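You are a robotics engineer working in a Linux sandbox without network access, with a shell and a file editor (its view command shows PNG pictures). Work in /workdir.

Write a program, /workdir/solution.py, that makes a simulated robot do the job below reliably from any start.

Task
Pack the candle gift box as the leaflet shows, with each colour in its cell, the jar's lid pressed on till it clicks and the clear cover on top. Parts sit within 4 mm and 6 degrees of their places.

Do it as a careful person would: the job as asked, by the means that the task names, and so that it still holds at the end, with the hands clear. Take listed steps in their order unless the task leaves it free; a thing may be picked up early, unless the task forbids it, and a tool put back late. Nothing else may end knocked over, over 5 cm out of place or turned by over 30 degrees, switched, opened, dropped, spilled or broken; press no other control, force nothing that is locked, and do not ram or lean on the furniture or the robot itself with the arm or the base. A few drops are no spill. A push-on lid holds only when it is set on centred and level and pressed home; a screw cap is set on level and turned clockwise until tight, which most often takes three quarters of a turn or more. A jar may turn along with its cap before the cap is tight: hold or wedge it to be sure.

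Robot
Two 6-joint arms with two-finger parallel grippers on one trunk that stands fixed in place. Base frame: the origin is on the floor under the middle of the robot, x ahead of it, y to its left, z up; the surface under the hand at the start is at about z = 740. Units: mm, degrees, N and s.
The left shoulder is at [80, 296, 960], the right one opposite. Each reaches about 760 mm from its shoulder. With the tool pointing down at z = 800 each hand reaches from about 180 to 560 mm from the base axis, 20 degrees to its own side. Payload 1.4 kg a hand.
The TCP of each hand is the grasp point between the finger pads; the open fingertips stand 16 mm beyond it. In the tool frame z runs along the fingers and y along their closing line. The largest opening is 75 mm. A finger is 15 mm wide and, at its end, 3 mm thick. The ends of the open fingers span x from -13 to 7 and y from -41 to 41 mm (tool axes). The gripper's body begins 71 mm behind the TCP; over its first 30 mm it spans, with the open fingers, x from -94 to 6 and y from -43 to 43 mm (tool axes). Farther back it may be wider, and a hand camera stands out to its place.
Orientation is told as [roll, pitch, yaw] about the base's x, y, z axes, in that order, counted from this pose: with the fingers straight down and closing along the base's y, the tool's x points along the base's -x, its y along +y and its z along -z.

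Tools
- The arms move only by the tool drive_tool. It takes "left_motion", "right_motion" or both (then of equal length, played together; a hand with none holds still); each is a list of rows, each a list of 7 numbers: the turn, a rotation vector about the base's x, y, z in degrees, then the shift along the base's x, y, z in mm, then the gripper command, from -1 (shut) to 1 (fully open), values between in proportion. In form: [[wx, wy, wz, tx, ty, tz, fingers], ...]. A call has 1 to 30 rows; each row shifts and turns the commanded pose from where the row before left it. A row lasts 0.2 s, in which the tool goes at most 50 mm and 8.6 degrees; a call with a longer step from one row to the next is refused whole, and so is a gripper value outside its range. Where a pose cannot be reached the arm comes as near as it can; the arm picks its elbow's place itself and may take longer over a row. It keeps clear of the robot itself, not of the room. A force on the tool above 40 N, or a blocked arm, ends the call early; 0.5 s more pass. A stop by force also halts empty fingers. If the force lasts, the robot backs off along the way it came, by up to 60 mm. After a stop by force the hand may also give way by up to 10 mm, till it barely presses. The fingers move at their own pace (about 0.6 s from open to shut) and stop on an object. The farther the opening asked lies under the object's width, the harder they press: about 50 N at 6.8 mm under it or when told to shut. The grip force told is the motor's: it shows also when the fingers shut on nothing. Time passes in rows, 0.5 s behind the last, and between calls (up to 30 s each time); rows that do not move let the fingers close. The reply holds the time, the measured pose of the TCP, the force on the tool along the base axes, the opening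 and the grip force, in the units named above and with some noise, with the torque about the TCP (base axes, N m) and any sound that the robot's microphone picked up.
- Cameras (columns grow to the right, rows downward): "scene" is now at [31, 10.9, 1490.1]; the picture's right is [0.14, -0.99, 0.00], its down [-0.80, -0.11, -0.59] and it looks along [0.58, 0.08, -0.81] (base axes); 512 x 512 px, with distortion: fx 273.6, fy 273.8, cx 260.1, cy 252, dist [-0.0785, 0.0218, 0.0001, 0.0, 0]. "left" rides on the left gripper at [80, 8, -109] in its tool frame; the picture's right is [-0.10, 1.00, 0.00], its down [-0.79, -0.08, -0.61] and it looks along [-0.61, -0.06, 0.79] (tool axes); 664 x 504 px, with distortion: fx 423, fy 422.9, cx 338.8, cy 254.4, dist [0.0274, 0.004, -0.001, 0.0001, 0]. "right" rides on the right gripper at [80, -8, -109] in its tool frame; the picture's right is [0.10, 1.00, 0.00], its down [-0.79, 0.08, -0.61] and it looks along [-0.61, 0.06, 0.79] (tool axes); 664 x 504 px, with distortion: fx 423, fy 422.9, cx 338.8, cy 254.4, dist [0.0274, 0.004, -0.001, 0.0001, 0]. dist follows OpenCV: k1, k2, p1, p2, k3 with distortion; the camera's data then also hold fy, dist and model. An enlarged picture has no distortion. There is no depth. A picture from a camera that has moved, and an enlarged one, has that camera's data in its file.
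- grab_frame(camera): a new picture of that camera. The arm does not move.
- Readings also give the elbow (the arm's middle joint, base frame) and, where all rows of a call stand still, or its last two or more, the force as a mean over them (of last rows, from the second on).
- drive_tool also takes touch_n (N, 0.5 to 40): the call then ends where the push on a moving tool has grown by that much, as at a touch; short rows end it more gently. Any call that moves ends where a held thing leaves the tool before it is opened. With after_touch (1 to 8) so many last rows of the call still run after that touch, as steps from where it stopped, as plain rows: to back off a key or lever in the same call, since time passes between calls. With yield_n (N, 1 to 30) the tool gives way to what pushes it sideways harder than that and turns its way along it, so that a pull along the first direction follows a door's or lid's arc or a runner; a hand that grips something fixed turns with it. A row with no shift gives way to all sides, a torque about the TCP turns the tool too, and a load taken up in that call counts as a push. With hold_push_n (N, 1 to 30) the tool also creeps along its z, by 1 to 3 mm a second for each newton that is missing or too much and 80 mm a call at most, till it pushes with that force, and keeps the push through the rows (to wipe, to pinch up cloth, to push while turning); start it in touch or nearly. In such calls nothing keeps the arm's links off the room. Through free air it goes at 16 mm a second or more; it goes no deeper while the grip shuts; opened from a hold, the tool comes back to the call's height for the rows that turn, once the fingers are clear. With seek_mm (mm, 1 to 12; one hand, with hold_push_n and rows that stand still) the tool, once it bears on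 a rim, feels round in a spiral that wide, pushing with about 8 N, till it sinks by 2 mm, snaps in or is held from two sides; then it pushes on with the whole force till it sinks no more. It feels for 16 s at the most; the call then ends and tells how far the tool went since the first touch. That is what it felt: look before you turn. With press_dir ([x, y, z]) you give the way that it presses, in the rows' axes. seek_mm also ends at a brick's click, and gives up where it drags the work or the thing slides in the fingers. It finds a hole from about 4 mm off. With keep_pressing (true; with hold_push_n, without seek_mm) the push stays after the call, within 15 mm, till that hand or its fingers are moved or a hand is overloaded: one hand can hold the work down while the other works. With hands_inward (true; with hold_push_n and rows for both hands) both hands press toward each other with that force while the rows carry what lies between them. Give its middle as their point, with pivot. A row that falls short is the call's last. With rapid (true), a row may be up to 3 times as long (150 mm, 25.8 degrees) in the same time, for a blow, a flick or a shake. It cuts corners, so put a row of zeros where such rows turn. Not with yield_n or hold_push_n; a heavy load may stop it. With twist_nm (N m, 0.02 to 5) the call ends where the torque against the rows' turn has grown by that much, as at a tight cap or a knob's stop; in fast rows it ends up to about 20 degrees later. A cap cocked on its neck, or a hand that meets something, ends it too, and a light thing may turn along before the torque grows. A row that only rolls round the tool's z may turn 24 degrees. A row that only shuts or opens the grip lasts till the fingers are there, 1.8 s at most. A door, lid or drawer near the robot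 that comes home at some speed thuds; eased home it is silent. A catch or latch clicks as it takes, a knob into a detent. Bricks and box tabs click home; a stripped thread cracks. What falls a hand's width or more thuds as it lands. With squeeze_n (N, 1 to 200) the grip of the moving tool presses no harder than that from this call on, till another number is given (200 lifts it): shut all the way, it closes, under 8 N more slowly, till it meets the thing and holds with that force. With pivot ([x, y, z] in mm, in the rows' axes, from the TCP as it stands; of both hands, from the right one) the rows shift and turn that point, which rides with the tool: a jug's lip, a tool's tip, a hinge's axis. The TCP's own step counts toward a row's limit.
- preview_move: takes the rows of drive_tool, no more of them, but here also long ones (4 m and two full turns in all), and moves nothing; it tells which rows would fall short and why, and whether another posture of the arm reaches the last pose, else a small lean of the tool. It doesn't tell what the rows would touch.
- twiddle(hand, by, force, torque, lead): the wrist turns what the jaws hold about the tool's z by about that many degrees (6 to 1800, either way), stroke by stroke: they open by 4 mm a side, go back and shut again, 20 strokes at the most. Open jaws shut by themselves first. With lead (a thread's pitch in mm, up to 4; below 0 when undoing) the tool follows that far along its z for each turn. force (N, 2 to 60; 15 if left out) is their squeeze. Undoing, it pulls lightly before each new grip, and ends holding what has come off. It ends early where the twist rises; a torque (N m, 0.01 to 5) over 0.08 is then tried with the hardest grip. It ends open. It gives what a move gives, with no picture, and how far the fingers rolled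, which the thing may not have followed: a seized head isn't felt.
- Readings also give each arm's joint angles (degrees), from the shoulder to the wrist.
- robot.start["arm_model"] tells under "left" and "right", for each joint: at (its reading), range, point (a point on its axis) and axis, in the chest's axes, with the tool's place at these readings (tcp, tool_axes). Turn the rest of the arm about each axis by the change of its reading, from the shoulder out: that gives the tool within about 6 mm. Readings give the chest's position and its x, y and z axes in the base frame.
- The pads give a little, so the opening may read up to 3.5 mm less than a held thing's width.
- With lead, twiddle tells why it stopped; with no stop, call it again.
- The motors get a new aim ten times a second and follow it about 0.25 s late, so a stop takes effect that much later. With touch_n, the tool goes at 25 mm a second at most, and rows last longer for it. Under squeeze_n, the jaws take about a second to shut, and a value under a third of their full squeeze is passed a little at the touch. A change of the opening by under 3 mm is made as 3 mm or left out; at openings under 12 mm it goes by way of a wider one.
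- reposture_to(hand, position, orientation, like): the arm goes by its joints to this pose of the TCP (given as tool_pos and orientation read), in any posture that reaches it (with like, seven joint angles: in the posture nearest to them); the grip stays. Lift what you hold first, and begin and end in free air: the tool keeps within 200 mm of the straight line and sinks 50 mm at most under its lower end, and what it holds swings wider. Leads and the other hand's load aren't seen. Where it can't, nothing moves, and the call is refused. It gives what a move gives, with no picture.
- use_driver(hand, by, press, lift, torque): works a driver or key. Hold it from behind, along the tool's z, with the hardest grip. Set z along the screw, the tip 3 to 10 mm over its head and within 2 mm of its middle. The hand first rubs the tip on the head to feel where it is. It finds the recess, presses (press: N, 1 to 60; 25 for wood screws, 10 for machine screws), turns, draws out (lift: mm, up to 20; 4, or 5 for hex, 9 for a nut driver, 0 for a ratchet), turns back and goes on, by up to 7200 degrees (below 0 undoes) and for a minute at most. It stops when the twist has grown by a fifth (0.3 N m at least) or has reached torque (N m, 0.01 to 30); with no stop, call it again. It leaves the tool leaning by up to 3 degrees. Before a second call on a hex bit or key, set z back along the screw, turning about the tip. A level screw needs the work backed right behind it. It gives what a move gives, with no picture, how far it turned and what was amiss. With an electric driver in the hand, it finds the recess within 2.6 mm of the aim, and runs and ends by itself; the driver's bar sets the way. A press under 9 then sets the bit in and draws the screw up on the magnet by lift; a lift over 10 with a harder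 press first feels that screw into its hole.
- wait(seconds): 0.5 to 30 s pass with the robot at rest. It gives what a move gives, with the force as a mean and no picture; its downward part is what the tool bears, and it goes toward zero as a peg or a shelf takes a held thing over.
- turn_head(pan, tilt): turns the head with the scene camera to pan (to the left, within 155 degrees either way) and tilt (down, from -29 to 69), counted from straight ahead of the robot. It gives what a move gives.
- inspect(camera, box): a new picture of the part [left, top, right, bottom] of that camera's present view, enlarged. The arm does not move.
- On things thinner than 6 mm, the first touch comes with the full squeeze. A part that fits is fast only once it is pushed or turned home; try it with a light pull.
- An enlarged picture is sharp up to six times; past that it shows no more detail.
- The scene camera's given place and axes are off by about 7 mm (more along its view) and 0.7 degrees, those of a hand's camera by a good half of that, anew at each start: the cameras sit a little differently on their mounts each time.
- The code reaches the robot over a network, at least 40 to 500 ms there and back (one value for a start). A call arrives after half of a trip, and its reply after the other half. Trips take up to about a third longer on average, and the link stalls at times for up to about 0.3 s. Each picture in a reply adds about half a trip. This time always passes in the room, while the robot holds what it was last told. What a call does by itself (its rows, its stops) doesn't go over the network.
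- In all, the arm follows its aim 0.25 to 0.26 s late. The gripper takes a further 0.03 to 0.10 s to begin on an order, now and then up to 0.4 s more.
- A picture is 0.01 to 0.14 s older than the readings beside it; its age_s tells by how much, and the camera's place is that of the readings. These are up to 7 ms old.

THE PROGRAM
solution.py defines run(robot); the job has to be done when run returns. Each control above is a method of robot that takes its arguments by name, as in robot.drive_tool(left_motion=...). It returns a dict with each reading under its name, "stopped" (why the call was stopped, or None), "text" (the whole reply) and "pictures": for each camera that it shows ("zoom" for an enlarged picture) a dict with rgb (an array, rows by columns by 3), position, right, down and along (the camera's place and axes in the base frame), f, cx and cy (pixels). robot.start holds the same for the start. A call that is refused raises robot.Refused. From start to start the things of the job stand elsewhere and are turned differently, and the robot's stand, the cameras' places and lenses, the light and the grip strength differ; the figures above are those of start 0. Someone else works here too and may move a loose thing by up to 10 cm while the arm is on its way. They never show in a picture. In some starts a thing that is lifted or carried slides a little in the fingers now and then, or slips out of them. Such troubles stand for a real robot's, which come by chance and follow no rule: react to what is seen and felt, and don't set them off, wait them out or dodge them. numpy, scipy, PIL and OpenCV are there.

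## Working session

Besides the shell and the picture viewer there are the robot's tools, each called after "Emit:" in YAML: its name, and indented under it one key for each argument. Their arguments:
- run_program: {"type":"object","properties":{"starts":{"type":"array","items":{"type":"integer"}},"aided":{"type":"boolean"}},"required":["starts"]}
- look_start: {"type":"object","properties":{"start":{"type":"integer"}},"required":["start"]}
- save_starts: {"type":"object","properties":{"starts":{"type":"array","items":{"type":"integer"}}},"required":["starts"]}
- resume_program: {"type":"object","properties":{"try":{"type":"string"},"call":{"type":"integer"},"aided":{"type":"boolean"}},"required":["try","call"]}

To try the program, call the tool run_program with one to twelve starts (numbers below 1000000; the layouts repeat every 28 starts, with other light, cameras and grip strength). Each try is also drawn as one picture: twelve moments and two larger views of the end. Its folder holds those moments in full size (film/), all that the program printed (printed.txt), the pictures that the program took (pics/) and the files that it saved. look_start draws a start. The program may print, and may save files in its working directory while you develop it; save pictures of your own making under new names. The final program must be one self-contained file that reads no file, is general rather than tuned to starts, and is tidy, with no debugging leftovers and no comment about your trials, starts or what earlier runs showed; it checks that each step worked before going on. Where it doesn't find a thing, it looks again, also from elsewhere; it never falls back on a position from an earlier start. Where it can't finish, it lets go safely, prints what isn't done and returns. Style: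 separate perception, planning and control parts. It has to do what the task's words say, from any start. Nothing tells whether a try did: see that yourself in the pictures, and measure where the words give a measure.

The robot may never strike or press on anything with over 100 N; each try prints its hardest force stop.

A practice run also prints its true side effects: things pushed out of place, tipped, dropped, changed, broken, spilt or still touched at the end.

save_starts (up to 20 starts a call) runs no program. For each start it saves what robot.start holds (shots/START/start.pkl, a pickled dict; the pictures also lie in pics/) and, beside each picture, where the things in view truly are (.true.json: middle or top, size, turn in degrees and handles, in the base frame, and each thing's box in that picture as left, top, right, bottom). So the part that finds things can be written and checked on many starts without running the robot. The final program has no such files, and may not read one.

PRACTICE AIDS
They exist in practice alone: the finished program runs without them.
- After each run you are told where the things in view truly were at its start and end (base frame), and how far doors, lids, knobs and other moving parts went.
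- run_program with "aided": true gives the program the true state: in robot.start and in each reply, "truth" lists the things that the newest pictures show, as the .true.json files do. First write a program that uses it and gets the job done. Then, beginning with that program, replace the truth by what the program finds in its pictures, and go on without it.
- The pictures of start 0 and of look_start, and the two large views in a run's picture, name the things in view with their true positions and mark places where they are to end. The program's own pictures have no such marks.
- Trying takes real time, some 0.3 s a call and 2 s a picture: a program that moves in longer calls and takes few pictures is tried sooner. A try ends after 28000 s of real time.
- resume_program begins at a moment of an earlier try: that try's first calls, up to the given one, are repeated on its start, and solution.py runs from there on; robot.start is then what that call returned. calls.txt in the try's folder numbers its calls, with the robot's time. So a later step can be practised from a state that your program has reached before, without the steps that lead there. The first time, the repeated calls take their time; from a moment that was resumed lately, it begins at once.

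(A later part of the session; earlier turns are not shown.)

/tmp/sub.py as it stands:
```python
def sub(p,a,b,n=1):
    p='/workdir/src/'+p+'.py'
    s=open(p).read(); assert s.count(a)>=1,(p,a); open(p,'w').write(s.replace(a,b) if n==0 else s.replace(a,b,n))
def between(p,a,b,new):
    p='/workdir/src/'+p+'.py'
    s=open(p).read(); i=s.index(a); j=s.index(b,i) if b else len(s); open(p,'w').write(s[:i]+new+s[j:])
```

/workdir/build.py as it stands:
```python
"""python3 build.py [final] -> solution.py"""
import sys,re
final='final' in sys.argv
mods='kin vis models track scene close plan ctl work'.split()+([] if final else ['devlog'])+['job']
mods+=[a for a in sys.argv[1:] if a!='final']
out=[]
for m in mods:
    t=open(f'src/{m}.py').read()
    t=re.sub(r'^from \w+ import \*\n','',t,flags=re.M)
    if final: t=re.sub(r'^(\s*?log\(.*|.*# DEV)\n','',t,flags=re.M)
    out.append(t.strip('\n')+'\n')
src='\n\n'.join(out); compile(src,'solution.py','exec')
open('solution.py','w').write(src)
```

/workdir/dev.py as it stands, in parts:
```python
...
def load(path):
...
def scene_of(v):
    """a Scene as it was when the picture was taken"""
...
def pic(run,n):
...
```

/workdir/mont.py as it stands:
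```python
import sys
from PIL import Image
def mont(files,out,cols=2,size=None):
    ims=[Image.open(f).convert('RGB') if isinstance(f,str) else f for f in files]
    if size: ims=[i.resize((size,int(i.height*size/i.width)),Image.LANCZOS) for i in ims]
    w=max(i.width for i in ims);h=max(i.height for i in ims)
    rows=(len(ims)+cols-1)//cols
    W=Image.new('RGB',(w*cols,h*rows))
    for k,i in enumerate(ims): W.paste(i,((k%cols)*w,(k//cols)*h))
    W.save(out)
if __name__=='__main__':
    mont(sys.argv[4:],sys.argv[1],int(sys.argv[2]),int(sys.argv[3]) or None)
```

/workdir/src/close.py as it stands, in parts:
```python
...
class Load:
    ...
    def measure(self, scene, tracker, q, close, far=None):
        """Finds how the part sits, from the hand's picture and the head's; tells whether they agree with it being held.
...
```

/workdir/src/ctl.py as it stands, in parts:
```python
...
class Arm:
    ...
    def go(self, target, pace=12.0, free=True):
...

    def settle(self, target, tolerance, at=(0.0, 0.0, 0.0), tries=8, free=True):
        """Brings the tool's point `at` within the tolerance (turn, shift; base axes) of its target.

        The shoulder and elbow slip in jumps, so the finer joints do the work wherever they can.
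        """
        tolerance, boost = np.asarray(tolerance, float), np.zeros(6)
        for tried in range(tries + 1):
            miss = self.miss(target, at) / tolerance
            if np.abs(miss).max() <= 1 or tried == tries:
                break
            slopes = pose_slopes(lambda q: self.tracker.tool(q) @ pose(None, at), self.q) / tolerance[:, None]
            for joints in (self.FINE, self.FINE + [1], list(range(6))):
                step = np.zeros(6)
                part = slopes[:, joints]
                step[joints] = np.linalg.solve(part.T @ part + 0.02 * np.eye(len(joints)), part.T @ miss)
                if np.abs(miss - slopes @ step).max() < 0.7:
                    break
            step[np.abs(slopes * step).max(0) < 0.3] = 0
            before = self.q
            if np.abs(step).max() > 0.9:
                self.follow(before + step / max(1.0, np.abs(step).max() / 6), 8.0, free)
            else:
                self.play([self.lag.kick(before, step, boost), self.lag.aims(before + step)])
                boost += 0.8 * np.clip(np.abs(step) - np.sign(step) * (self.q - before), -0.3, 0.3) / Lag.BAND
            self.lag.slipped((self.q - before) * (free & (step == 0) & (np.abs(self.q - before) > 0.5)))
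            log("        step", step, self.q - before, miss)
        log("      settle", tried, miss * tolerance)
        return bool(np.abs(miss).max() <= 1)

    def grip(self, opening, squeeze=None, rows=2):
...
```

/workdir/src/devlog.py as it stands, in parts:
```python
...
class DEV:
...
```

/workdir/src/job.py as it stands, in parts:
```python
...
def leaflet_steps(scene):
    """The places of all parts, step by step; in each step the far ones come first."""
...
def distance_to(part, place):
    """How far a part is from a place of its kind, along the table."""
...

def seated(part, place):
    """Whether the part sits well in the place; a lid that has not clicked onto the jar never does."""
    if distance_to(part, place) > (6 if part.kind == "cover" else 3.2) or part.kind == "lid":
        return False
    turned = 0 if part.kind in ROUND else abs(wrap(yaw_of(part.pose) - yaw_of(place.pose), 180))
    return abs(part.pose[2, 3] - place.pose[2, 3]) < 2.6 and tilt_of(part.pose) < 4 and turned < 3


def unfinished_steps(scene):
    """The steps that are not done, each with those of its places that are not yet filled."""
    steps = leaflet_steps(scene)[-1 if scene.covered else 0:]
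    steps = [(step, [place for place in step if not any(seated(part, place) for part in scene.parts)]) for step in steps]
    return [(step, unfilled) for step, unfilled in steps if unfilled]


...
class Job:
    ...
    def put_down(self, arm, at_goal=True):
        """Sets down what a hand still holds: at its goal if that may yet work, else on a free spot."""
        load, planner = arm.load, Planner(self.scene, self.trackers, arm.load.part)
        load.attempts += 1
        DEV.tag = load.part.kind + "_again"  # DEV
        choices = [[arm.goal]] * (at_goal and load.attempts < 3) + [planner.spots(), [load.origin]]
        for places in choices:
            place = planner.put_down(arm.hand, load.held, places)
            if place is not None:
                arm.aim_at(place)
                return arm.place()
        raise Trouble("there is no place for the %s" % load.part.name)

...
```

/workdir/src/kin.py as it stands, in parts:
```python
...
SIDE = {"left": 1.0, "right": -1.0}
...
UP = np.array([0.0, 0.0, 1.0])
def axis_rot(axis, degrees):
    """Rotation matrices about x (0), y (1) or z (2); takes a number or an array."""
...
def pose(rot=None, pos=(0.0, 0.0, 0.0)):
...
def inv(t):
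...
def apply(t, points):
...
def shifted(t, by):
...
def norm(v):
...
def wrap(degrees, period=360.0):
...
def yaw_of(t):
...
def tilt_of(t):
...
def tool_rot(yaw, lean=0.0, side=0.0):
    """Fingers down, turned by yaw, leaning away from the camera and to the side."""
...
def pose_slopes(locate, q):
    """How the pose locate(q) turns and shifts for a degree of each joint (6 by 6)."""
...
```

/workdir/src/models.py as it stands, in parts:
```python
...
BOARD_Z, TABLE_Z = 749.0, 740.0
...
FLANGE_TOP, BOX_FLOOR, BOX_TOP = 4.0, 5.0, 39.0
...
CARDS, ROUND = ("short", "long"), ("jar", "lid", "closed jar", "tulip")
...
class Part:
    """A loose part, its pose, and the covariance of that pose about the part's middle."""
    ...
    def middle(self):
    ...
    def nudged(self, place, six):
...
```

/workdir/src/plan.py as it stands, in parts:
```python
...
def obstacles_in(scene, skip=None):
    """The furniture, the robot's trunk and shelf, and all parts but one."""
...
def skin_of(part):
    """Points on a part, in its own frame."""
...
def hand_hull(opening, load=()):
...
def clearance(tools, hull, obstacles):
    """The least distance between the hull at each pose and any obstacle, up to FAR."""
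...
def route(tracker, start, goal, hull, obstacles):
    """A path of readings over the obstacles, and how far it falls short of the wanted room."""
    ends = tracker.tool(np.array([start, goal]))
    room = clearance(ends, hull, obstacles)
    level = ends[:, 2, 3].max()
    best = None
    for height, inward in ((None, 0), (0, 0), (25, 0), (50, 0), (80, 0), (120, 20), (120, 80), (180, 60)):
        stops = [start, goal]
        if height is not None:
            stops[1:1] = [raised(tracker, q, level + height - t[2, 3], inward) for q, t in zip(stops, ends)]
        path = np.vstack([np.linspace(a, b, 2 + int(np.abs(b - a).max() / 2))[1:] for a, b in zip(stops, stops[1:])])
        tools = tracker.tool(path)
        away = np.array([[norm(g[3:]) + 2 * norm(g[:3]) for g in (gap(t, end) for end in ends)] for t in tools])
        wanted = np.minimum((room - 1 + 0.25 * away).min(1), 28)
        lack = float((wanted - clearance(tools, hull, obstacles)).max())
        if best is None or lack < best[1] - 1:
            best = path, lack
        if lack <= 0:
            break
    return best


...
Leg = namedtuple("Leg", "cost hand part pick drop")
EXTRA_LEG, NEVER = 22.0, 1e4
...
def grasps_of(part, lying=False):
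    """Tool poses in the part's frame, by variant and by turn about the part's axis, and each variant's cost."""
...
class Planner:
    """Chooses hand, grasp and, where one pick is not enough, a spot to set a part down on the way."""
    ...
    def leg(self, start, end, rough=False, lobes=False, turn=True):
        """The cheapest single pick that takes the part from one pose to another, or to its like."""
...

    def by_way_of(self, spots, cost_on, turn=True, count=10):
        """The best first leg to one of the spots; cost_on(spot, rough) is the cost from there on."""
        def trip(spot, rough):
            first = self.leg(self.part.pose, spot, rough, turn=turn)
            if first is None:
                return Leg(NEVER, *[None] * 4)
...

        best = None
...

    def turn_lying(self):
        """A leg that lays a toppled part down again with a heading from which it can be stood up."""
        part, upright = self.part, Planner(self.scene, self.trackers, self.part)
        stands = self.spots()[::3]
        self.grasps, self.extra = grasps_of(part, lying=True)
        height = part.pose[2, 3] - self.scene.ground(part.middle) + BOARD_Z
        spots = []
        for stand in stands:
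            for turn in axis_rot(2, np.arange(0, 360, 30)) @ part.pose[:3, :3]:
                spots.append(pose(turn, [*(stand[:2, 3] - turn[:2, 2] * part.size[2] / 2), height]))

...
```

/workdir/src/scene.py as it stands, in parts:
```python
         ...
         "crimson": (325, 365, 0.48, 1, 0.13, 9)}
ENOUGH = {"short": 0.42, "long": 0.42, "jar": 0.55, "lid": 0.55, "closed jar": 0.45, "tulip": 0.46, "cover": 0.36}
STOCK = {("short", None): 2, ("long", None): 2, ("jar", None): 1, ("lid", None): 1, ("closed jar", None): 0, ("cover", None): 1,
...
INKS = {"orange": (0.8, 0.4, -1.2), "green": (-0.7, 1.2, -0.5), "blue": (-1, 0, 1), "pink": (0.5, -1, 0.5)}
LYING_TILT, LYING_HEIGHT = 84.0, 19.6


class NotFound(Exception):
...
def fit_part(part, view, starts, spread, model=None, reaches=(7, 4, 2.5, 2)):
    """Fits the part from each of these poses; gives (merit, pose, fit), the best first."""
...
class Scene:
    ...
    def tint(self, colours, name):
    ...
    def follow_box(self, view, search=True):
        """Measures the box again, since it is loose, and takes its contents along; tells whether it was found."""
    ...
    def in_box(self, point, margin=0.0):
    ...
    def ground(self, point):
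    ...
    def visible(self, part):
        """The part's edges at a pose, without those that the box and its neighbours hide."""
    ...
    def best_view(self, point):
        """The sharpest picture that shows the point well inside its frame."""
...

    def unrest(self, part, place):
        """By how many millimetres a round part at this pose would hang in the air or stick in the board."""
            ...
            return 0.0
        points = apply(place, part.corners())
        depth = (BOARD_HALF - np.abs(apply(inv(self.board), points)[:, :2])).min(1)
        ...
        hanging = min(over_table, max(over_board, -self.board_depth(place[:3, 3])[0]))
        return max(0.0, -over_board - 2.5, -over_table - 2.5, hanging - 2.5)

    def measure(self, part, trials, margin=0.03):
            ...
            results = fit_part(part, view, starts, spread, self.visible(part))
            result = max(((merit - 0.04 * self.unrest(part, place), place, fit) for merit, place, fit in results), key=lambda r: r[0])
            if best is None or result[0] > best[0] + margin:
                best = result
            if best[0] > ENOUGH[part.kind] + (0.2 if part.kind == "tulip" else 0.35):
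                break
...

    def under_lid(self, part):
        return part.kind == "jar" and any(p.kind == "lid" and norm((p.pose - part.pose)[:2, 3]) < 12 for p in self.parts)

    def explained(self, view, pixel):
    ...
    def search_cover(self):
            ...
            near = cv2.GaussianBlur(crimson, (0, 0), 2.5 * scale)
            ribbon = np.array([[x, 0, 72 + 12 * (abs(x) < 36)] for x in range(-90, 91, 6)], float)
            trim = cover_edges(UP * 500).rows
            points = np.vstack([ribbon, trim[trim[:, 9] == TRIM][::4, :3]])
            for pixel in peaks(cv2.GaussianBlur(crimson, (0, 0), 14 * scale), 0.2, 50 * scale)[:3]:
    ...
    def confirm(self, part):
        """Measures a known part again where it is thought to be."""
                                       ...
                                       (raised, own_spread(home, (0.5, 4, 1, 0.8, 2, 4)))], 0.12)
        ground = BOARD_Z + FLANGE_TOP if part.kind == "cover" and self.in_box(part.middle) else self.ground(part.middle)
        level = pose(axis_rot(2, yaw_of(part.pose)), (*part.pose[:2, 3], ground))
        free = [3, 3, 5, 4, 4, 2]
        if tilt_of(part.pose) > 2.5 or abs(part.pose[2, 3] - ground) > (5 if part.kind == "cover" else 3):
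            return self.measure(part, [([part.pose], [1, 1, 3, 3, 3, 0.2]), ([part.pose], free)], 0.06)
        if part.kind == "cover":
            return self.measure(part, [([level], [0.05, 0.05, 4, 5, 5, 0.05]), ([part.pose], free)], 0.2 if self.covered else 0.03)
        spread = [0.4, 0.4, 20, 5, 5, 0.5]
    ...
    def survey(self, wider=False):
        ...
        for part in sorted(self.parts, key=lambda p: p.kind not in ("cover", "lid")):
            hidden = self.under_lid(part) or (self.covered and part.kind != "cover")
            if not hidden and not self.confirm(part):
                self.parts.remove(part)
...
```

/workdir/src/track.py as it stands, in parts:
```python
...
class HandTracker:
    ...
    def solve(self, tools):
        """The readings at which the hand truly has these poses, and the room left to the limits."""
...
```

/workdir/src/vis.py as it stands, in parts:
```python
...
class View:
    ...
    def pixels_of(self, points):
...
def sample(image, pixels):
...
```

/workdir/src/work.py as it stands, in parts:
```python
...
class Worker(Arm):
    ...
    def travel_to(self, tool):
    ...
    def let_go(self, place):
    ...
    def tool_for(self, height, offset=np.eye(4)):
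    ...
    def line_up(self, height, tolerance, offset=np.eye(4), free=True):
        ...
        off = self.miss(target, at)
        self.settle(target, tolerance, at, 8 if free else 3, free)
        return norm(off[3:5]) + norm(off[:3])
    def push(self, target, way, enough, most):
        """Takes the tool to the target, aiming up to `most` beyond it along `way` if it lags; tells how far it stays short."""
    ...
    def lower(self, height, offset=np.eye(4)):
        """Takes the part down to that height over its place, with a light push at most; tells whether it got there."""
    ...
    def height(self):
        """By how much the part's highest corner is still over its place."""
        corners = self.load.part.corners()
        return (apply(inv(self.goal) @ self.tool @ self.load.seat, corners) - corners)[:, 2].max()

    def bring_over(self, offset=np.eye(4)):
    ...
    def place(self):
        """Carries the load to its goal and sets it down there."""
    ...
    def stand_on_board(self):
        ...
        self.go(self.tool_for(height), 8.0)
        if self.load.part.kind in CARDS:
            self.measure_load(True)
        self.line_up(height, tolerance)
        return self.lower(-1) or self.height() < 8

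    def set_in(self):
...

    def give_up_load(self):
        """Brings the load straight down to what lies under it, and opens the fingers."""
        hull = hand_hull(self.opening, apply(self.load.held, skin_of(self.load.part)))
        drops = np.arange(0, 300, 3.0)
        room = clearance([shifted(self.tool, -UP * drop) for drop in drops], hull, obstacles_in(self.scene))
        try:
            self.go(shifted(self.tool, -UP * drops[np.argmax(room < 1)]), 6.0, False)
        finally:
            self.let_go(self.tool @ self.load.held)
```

```bash
cd /workdir; cat > /tmp/e1.py <<'EOF'
import sys; sys.path.insert(0,'/tmp')
from sub import *
# settle: the tolerance widens in late tries
between('ctl','    def settle(','            slopes = pose_slopes(lambda q: self.tracker','''    def settle(self, target, tolerance, at=(0.0, 0.0, 0.0), tries=13, free=True):
        """Brings the tool's point `at` within the tolerance (turn, shift; base axes) of its target.

        The shoulder and elbow slip in jumps, so the finer joints do the work wherever they can,
        and the tolerance widens as the tries go on.
        """
        tolerance, boost = np.asarray(tolerance, float), np.zeros(6)
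        for tried in range(tries + 1):
            miss = self.miss(target, at) / tolerance
            if np.abs(miss).max() <= 1 + 0.15 * max(0, tried - 4) or tried == tries:
                break
''')
sub('ctl','''        return bool(np.abs(miss).max() <= 1)
''','')
sub('work','self.settle(target, tolerance, at, 8 if free else 3, free)','self.settle(target, tolerance, at, 13 if free else 3, free)')
sub('work','''        return self.lower(-1) or self.height() < 8
''','''        if self.load.part.kind in CARDS:
            return self.lower(-1) or self.height() < 8
        self.go(self.tool_for(-3), 5.0, False)
        return self.height() < 16
''')
between('work','    def give_up_load(',None,'''    def give_up_load(self):
        """Brings the load down to what lies under it, here or over a free spot, and opens the fingers."""
        hull, obstacles = hand_hull(self.opening, apply(self.load.held, skin_of(self.load.part))), obstacles_in(self.scene)
        spots = Planner(self.scene, {self.hand: self.tracker}, self.load.part).spots()
        for start in [self.tool] + [pose(tool_rot(0, 15), spot[:3, 3] + UP * 150) for spot in spots]:
            way = np.array([shifted(start, -UP * drop) for drop in np.arange(0, 300, 3.0)])
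            end = way[np.argmax(clearance(way, hull, obstacles) < 1)]
            if self.tracker.solve(np.array([start, end]))[1].min() > 0:
                self.travel_to(start)
                self.go(end, 6.0, False)
                return self.let_go(self.tool @ self.load.held)
''')
# planner: lying spots, nearer spots
between('plan','    def by_way_of(','        best = None\n        for tried, (bound','''    def lying_spots(self, lying):
        """Free places at which a tulip can lie as at that pose, with any heading."""
        height = lying[2, 3] - self.scene.ground(apply(lying, UP * self.part.size[2] / 2)) + BOARD_Z
        return [pose(turn, [*(spot[:2, 3] - turn[:2, 2] * self.part.size[2] / 2), height])
                for spot in self.spots()[::3] for turn in axis_rot(2, np.arange(0, 360, 30)) @ lying[:3, :3]]

    def by_way_of(self, spots, cost_on, turn=True, count=10):
        """The best first leg to one of the spots; cost_on(spot, rough) is the cost from there on."""
        def trip(spot, rough):
            first = self.leg(self.part.pose, spot, rough, turn=turn)
            if first is None:
                return Leg(NEVER, *[None] * 4)
            way = 0.015 * norm((spot - self.part.pose)[:3, 3]) + 0.05 * max(0, -SIDE[first.hand] * spot[1, 3])
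            return first._replace(cost=first.cost + EXTRA_LEG + cost_on(spot, rough) + way)

''')
between('plan','    def turn_lying(',None,'''    def turn_lying(self):
        """A leg that lays a toppled part down again with a heading from which it can be stood up."""
        upright, stands = Planner(self.scene, self.trackers, self.part), self.spots()[::9]
        self.grasps, self.extra = grasps_of(self.part, lying=True)

        def cost_on(spot, rough):
            legs = [upright.leg(spot, stand, rough) for stand in stands]
            return min([leg.cost for leg in legs if leg] + [NEVER])
        return self.by_way_of(self.lying_spots(self.part.pose), cost_on, turn=False)
''')
sub('job','''        choices = [[arm.goal]] * (at_goal and load.attempts < 3) + [planner.spots(), [load.origin]]
''','''        choices = [[arm.goal]] * (at_goal and load.attempts < 3) + [planner.spots(), [load.origin]]
        if tilt_of(load.origin) > 45:
            choices.append(planner.lying_spots(load.origin))
''')
# cover and locked dividers
between('job','def seated(','def unfinished_steps','''def seated(part, place):
    """Whether the part sits well in the place; a lid that has not clicked onto the jar never does."""
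    turned = 0 if part.kind in ROUND else abs(wrap(yaw_of(part.pose) - yaw_of(place.pose), 180))
    if part.kind == "cover":
        # The box's walls centre the cover unless it has caught on them, a wall's height up.
        return distance_to(part, place) < 12 and turned < 5 and part.height_over(place.pose) < 16
    if distance_to(part, place) > 3.2 or part.kind == "lid":
        return False
    return abs(part.pose[2, 3] - place.pose[2, 3]) < 2.6 and tilt_of(part.pose) < 4 and turned < 3


''')
sub('scene','''        ground = BOARD_Z + FLANGE_TOP if part.kind == "cover" and self.in_box(part.middle) else self.ground(part.middle)
        level = pose(axis_rot(2, yaw_of(part.pose)), (*part.pose[:2, 3], ground))
        free = [3, 3, 5, 4, 4, 2]
''','''        ground, free = self.ground(part.middle), [3, 3, 5, 4, 4, 2]
        level = pose(axis_rot(2, yaw_of(part.pose)), (*part.pose[:2, 3], ground))
        if part.kind == "cover" and self.in_box(part.middle):
            home = self.box @ pose(axis_rot(2, 90), UP * FLANGE_TOP)
            return self.measure(part, [([home], [0.05, 1, 1, 2, 2, 0.05]), ([part.pose], free)], 0.15)
''')
sub('scene','''([part.pose], free)], 0.2 if self.covered else 0.03)''','''([part.pose], free)])''')
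sub('scene','''    def under_lid(self, part):
        return part.kind == "jar" and any(p.kind == "lid" and norm((p.pose - part.pose)[:2, 3]) < 12 for p in self.parts)
''','''    def hidden(self, part):
        """Whether the part is out of sight: under the cover, under the lid or, as a seated divider, between the tulips."""
        if part.kind in CARDS and self.in_box(part.middle) and part.pose[2, 3] < BOARD_Z + BOX_FLOOR + 2.6:
            return self.covered or any(p.kind == "tulip" and self.in_box(p.middle) for p in self.parts)
        lidded = part.kind == "jar" and any(p.kind == "lid" and norm((p.pose - part.pose)[:2, 3]) < 12 for p in self.parts)
        return lidded or self.covered and part.kind != "cover"
''')
sub('scene','''            hidden = self.under_lid(part) or (self.covered and part.kind != "cover")
            if not hidden and not self.confirm(part):''','''            if not self.hidden(part) and not self.confirm(part):''')
sub('scene','"closed jar": 0.45, "tulip"','"closed jar": 0.40, "tulip"')
EOF
python3 /tmp/e1.py; grep -n "class Part" -A62 src/models.py; grep -n "\.cov\b\|\.share\b" src/*.py | grep -v "^src/p[0-9]" | grep -i "part\|p\.share" | cut -c1-150
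```

```text
183:class Part:
184-    """A loose part, its pose, and the covariance of that pose about the part's middle."""
185-
186-    def __init__(self, kind, place, colour=None):
187-        self.kind, self.pose, self.colour = kind, place, colour
188-        self.size = np.array(SIZES[kind])
189-        self.to_middle = pose(None, UP * self.size[2] / 2)
190-        self.cov = np.eye(6)
191-        self.share = 0.0
192-
193-    @property
194-    def name(self):
195-        return " ".join(filter(None, (self.colour, self.kind, "divider" if self.kind in CARDS else None)))
196-
197-    @property
198-    def middle(self):
199-        return apply(self.pose, UP * self.size[2] / 2)
200-
201-    def nudged(self, place, six):
202-        return nudged(place @ self.to_middle, six) @ inv(self.to_middle)
203-
204-    def edges(self, eye):
205-        if self.kind in CARDS:
206-            return card_edges(eye, self.kind)
207-        if self.kind == "tulip":
208-            return tulip_edges(eye, self.colour)
209-        return {"jar": jar_edges, "lid": lid_edges, "closed jar": closed_jar_edges, "cover": cover_edges}[self.kind](eye)
210-
211-    def corners(self):
212-        """Points whose convex hull is the part, in its own frame."""
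213-        x, y, height = self.size
214-        if self.kind not in ROUND:
215-            return np.array([[a, b, z] for a in (-x, x) for b in (-y, y) for z in (0, height)])
216-        levels = [(13, 0), (20, 22), (x, height)] if self.kind == "tulip" else [(x, 0), (x, height)]
217-        return np.vstack([axis_rot(2, np.arange(0, 360, 30))[:, :, 0] * r + UP * z for r, z in levels])
218-
219-    def screen(self, frame):
220-        """A block in the given frame that stands for the part where it hides other things."""
221-        points = apply(inv(frame) @ self.pose, self.corners() * ([0.8, 0.8, 1] if self.kind in ROUND else 1))
222-        return [points.min(0), points.max(0)]
223-
224-
225-def finger_edges(opening):
226-    """Outline of the two fingers as the hand's camera sees it, in the tool frame."""
227-    outer = np.array([[FINGER_FRONT, 3.0, 13.3], [FINGER_FRONT, 8.05, -13.5], [FINGER_FRONT, 19.86, -41.2]])
228-    inner = np.array([[2.4, 0, FINGER_TIP], [-4.5, 0, FINGER_TIP], [-13.6, 0, 6.0], [-20.6, 0, -3.1]])
229-    edges = Edges()
230-    for sign in (1, -1):
231-        for curve, high in ((outer, [0, sign, 0]), (inner, [-1, 0, 1])):
232-            curve = (curve + [0, opening / 2, 0]) * [1, sign, 1]
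233-            for a, b in zip(curve, curve[1:]):
234-                edges.line(a, b, high, LIGHT, 1.0)
235-    return edges
236-
237-
238-def finger_solids(opening):
239-    """Corner points of the convex pieces of both fingers, in the tool frame."""
240-    tip = [[6.5, 0, 15.8], [-4.5, 0, 15.8], [6.5, 3, 15.8], [-4.5, 3, 15.8], [6.5, 0, -13.5], [6.5, 8, -13.5], [-32, 0, -13.5]]
241-    root = [[6.5, 0, -13.5], [6.5, 8, -13.5], [-32, 0, -13.5], [6.5, 25, -52], [6.5, 25, -70], [6.5, 0, -70], [-60, 0, -43]]
242-    return [(np.array(piece, float) + [0, opening / 2, 0]) * [1, sign, 1] for piece in (tip, root) for sign in (1, -1)]
243-
244-
245-def block_out(view, solids, margin=4):
src/close.py:38:    log("   sight", view.name, part.name, "score %.0f share %.2f surprise %.1f" % (fit.score, fit.share, fit.surprise), fit.x)
src/devlog.py:12:            if key not in DEV.last or norm(DEV.last[key]-loc[:3,3])>1 or p.share<ENOUGH[p.kind]+.07:
src/devlog.py:13:                log('     ',p.name,loc[:3,3],'tilt %.1f yaw %.1f share %.2f'%(tilt_of(loc),yaw_of(loc),p.share))
src/scene.py:52:        results.append((fit.share - 0.002 * fit.surprise, part.nudged(start, fit.x), fit))
src/scene.py:290:        part.share, part.pose, part.cov = best[0], best[1], best[2].cov
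```

```bash
cd /workdir; cat > /tmp/e2.py <<'EOF'
import sys; sys.path.insert(0,'/tmp')
from sub import *
sub('models','"""A loose part, its pose, and the covariance of that pose about the part\'s middle."""','"""A loose part and its pose, whose origin is the middle of its foot."""')
sub('models','''        self.cov = np.eye(6)
        self.share = 0.0
''','''        self.share = 0.0  # DEV
''')
sub('models','''    def screen(self, frame):''','''    def height_over(self, place, at):
        """By how much, with the part at the pose `at`, its highest corner is still over the place."""
        return (apply(inv(place) @ at, self.corners()) - self.corners())[:, 2].max()

    def screen(self, frame):''')
sub('job','part.height_over(place.pose) < 16','part.height_over(place.pose, part.pose) < 16')
sub('work','''        """By how much the part's highest corner is still over its place."""
        corners = self.load.part.corners()
        return (apply(inv(self.goal) @ self.tool @ self.load.seat, corners) - corners)[:, 2].max()
''','''        return self.load.part.height_over(self.goal, self.tool @ self.load.seat)
''')
sub('work','''        self.go(self.tool_for(-3), 5.0, False)
''','''        self.push(self.tool_for(-2), -UP, 3, 6)
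''')
sub('scene','''        part.share, part.pose, part.cov = best[0], best[1], best[2].cov
''','''        part.share = best[0]  # DEV
        part.pose = best[1]
''')
EOF
python3 /tmp/e2.py; python3 build.py; cat > /tmp/v3.py <<'EOF'
import sys; sys.path.insert(0,'/workdir')
from dev import *
import builtins; builtins.log=lambda *a:None
from job import *
for d in sorted(glob.glob('/workdir/runs/02[12]_start*')):
    run=os.path.basename(d)
    ns=[int(os.path.basename(f)[1:4]) for f in sorted(glob.glob(d+'/v*_cover_*.pkl'))]
    for n in ns:
        if not glob.glob(d+'/v%03d_sz_survey.pkl'%(n+1)): continue
        v=pic(run,n+1); sc=scene_of(v); sc.follow_box(v)
        p=sc.first('cover')
        if p is None or not sc.in_box(p.middle): continue
        ok=sc.confirm(p); pl=leaflet_steps(sc)[-1][0]
        print(run,n+1,ok,'%.2f'%p.share,seated(p,pl),(inv(sc.box)@p.pose)[:3,3],'%.1f'%tilt_of(p.pose))
    # null: before the cover is on
    v=None
    for f in sorted(glob.glob(d+'/v*_sz_survey.pkl'))[::-1]:
        n=int(os.path.basename(f)[1:4])
        if ns and n<ns[0]-2: v=pic(run,n); break
    if v is None: continue
    sc=scene_of(v); sc.follow_box(v); home=leaflet_steps(sc)[-1][0].pose; p=Part('cover',home)
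    print('   null',['%.2f'%fit_part(p,v,[home],sp,sc.visible(p))[0][0] for sp in ([0.05, 1, 1, 2, 2, 0.05],[3,3,5,4,4,2])])
EOF
python3 /tmp/v3.py | awk '/null/{printf "%s",$0; next}{print ""; printf "%s",$0}'
```

```text
021_start0 144 True 0.56 True [ 3.32 -0.27  4.01] 1.3
021_start0 153 True 0.58 True [3.41 1.24 4.01] 1.5   null ['0.21', '0.22']
021_start1 182 True 0.54 True [ 3.31 -1.85  4.01] 1.3
021_start1 191 True 0.58 True [2.66 0.57 4.  ] 0.9   null ['0.23', '0.22']
021_start11 211 True 0.50 True [ 2.29 -0.03  4.  ] 0.0
021_start11 220 True 0.51 True [1.89 0.28 4.  ] 0.3
021_start11 229 True 0.50 True [2.69 0.51 4.  ] 0.0
021_start11 238 True 0.53 True [0.82 0.1  4.  ] 0.2
021_start11 249 True 0.49 True [ 2.61 -0.31  4.  ] 0.1
021_start11 258 True 0.50 True [2.58 0.09 4.  ] 0.1
021_start11 269 True 0.51 True [ 2.14 -0.15  4.  ] 0.1
021_start11 278 True 0.57 True [ 0.38 -0.16  4.  ] 0.6   null ['0.28', '0.39']   null ['0.33', '0.41']
021_start16 158 True 0.69 True [ 3.02 -1.1   4.  ] 1.0   null ['0.12', '0.21']
021_start2 198 True 0.68 True [ 0.41 -0.15  4.  ] 0.4   null ['0.25', '0.29']
021_start4 145 True 0.46 True [ 0.14 -0.54  4.  ] 0.2   null ['0.28', '0.20']
021_start6 144 True 0.53 True [2.71 0.78 4.  ] 0.2
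021_start6 153 True 0.50 True [2.44 0.49 4.  ] 0.1
021_start6 162 True 0.53 True [1.42 0.78 4.  ] 0.4   null ['0.31', '0.40']
021_start8 144 True 0.53 True [0.38 0.27 4.  ] 0.3   null ['0.33', '0.45']
021_start9 163 True 0.57 True [3.09 0.14 4.01] 1.2   null ['0.17', '0.19']
022_start10 159 True 0.48 True [2.75 0.11 4.  ] 0.7   null ['0.25', '0.26']
022_start11 181 True 0.51 True [0.85 0.02 4.  ] 0.2   null ['0.33', '0.44']
022_start13 181 True 0.62 True [3.56 0.41 4.01] 1.4   null ['0.23', '0.23']
022_start14 158 True 0.56 True [ 3.58 -0.37  4.01] 1.5   null ['0.36', '0.36']
022_start17 136 True 0.56 True [ 3.37 -0.07  4.01] 1.3   null ['0.20', '0.20']
022_start18 141 True 0.53 True [3.27 0.59 4.01] 1.6   null ['0.26', '0.20']
022_start19 157 True 0.52 True [ 0.08 -0.32  4.  ] 0.4   null ['0.32', '0.42']
022_start3 138 True 0.42 True [ 3.43 -0.41  4.01] 1.2   null ['0.25', '0.25']
022_start5 163 True 0.67 True [2.57 0.93 4.  ] 0.6   null ['0.15', '0.24']
022_start7 164 False 0.00 True [ 0. -0.  4.] 0.0
022_start7 193 True 0.48 True [2.67 0.88 4.  ] 0.2   null ['0.34', '0.39']
```

```bash
cd /workdir; cat > /tmp/v4.py <<'EOF'
import sys; sys.path.insert(0,'/workdir')
from dev import *
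import builtins; builtins.log=lambda *a:None
from job import *
R=np.array([[x,0,71.2] for x in range(-90,91,4) if abs(x)>40],float)
def cr(sc,v,place):
    c=sample(v.soft,v.pixels_of(apply(place,R)))[None]
    hsv=cv2.cvtColor(c*sc.balance,cv2.COLOR_RGB2HSV)[0]
    return '%.2f (h%.0f s%.2f)'%(sc.tint(c,'crimson').mean(),np.median(hsv[:,0]),np.median(hsv[:,1]))
for d in sorted(glob.glob('/workdir/runs/02[12]_start*')):
    run=os.path.basename(d)
    ns=[int(os.path.basename(f)[1:4]) for f in sorted(glob.glob(d+'/v*_cover_*.pkl'))]
    out=[]
    for n in ns:
        if not glob.glob(d+'/v%03d_sz_survey.pkl'%(n+1)): continue
        v=pic(run,n+1); sc=scene_of(v); sc.follow_box(v)
        p=sc.first('cover')
        if p is None or not sc.in_box(p.middle): continue
        out.append(cr(sc,v,leaflet_steps(sc)[-1][0].pose)); break
    v=None
    for f in sorted(glob.glob(d+'/v*_sz_survey.pkl'))[::-1]:
        n=int(os.path.basename(f)[1:4])
        if ns and n<ns[0]-2: v=pic(run,n); break
    if v is None: continue
    sc=scene_of(v); sc.follow_box(v); home=leaflet_steps(sc)[-1][0].pose
    sc.views=[v]+[pic(run,n+k) for k in (1,2)]
    for w in sc.views: w.camera=nudged(w.told,sc.error)
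    p=sc.first('cover')
    print(run,*out,'null',cr(sc,v,home),'board',cr(sc,sc.best_view(p.middle),p.pose))
EOF
python3 /tmp/v4.py
```

```text
021_start0 1.00 (h341 s0.57) null 0.00 (h33 s0.29) board 1.00 (h341 s0.61)
021_start1 1.00 (h341 s0.57) null 0.00 (h30 s0.14) board 1.00 (h342 s0.62)
021_start11 1.00 (h340 s0.57) null 0.00 (h26 s0.47) board 1.00 (h341 s0.60)
021_start12 null 0.00 (h39 s0.45) board 1.00 (h341 s0.60)
021_start16 1.00 (h341 s0.56) null 0.00 (h28 s0.14) board 0.96 (h341 s0.61)
021_start2 1.00 (h341 s0.58) null 0.00 (h32 s0.34) board 1.00 (h341 s0.62)
021_start4 1.00 (h341 s0.57) null 0.00 (h30 s0.15) board 1.00 (h342 s0.61)
021_start6 1.00 (h341 s0.57) null 0.00 (h37 s0.44) board 1.00 (h341 s0.61)
021_start8 1.00 (h340 s0.57) null 0.00 (h40 s0.45) board 1.00 (h341 s0.60)
021_start9 1.00 (h340 s0.57) null 0.00 (h37 s0.27) board 1.00 (h341 s0.61)
022_start10 1.00 (h340 s0.56) null 0.00 (h33 s0.27) board 1.00 (h341 s0.59)
022_start11 1.00 (h340 s0.57) null 0.00 (h39 s0.44) board 1.00 (h341 s0.61)
022_start13 1.00 (h341 s0.58) null 0.00 (h35 s0.24) board 1.00 (h341 s0.61)
022_start14 1.00 (h342 s0.58) null 0.00 (h31 s0.32) board 1.00 (h342 s0.62)
022_start17 1.00 (h341 s0.57) null 0.00 (h34 s0.29) board 1.00 (h341 s0.61)
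022_start18 1.00 (h340 s0.57) null 0.00 (h40 s0.21) board 1.00 (h341 s0.61)
022_start19 1.00 (h341 s0.58) null 0.00 (h39 s0.50) board 1.00 (h342 s0.62)
022_start3 1.00 (h341 s0.58) null 0.00 (h33 s0.29) board 1.00 (h341 s0.61)
022_start5 1.00 (h340 s0.57) null 0.00 (h36 s0.18) board 1.00 (h341 s0.61)
022_start7 1.00 (h341 s0.58) null 0.00 (h36 s0.38) board 1.00 (h341 s0.61)
```

```bash
cd /workdir; cat > /tmp/e3.py <<'EOF'
import sys; sys.path.insert(0,'/tmp')
from sub import *
between('scene','    def unrest(','        points = apply(place, part.corners())','''    def misfit(self, part, view, place):
        """What speaks against the part being at this pose: a ribbon that does not show, or no ground under a round part."""
        if part.kind == "cover":
            ribbon = apply(place, RIBBON[np.abs(RIBBON[:, 0]) > 40])
            return 0.3 * (1 - self.tint(sample(view.soft, view.pixels_of(ribbon))[None], "crimson").mean())
        if part.kind in CARDS or self.in_box(place[:3, 3]):
            return 0.0
''')
sub('scene','return max(0.0, -over_board - 2.5, -over_table - 2.5, hanging - 2.5)','return 0.04 * max(0.0, -over_board - 2.5, -over_table - 2.5, hanging - 2.5)')
sub('scene','merit - 0.04 * self.unrest(part, place)','merit - self.misfit(part, view, place)')
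sub('scene','''            ribbon = np.array([[x, 0, 72 + 12 * (abs(x) < 36)] for x in range(-90, 91, 6)], float)
''','')
sub('scene','np.vstack([ribbon, trim','np.vstack([RIBBON, trim')
sub('scene','LYING_TILT, LYING_HEIGHT = 84.0, 19.6\n','LYING_TILT, LYING_HEIGHT = 84.0, 19.6\nRIBBON = np.array([[x, 0, 72 + 12 * (abs(x) < 36)] for x in range(-90, 91, 6)], float)\n')
sub('scene','"cover": 0.36}','"cover": 0.25}')
sub('scene','''ENOUGH[part.kind] + (0.2 if part.kind == "tulip" else 0.35)''','''ENOUGH[part.kind] + {"tulip": 0.2, "cover": 0.45}.get(part.kind, 0.35)''')
EOF
python3 /tmp/e3.py; grep -n unrest src/*.py; python3 build.py; sed -i "s/print('   null',.*/print('   null',sc.confirm(p))/" /tmp/v3.py;  python3 /tmp/v3.py | awk '{print $1=="null"? "null "$2 : $3" "$5}' | sort | uniq -c; cat replay.py | head -50
```

```text
     31 True True
     20 null False
from dev import *
import scene as S, vis
class Replay:
    """feeds saved scene pictures back, choosing by window"""
    def __init__(s,files): s.files=list(files); s.used=[]
    def take(s,robot,camera,box=None):
        best=None
        for f in s.files:
            m=pickle.load(open(f+'.pkl','rb'))
            if m['cam']!=camera or (m['box'] is None)!=(box is None): continue
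            d=0 if box is None else np.abs(np.array(m['box'])-box).sum()
            if best is None or d<best[0]: best=(d,f)
        v=load(best[1]); s.used.append(v); return v
def compare(sc,tr,b,verbose=True):
    W=pose(None,(b[0],b[1],749))@inv(sc.box); out=[]
    left=[t for t in tr if not any(k in t['name'] for k in('board','gift box'))]
    for p in sc.parts:
        key={'jar':'white jar','lid':'wooden','tulip':'%s tulip'%p.colour}.get(p.kind,p.kind); c=apply(W@p.pose,UP*(45 if p.kind=='cover' else p.size[2]/2))
        cand=[t for t in left if key in t['name']]
        t=min(cand,key=lambda t:norm(t['centre']-c)) if cand else None
        if t is None or norm(t['centre']-c)>15: out.append('FALSE %s %s %.2f'%(p.name,c,p.share)); continue
        left.remove(t); e=c-t['centre']; dt=tilt_of(p.pose)-(t['tilt'] if t['tilt']<170 else 180-t['tilt'])
        if verbose or norm(e)>2.5 or abs(dt)>3 or p.share<S.ENOUGH[p.kind]+.12: out.append('%s e=%s tilt %.0f/%d sh %.2f'%(p.name,e.round(1),tilt_of(p.pose),t['tilt'],p.share))
    return out+['MISSED %s %s t%d'%(t['name'],t['centre'],t['tilt']) for t in left]
def overlay(sc,v):
    return draw(v,[(v.pixels_of(apply(p.pose,p.edges(apply(inv(p.pose),v.camera[:3,3])).rows[:,:3])),(0,255,255)) for p in sc.parts])
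LAY=pickle.load(open('/workdir/layouts.pkl','rb'))
```

```bash
cd /workdir
cp solution.py /workdir/sol_023.py
```

```text
(no output)
```

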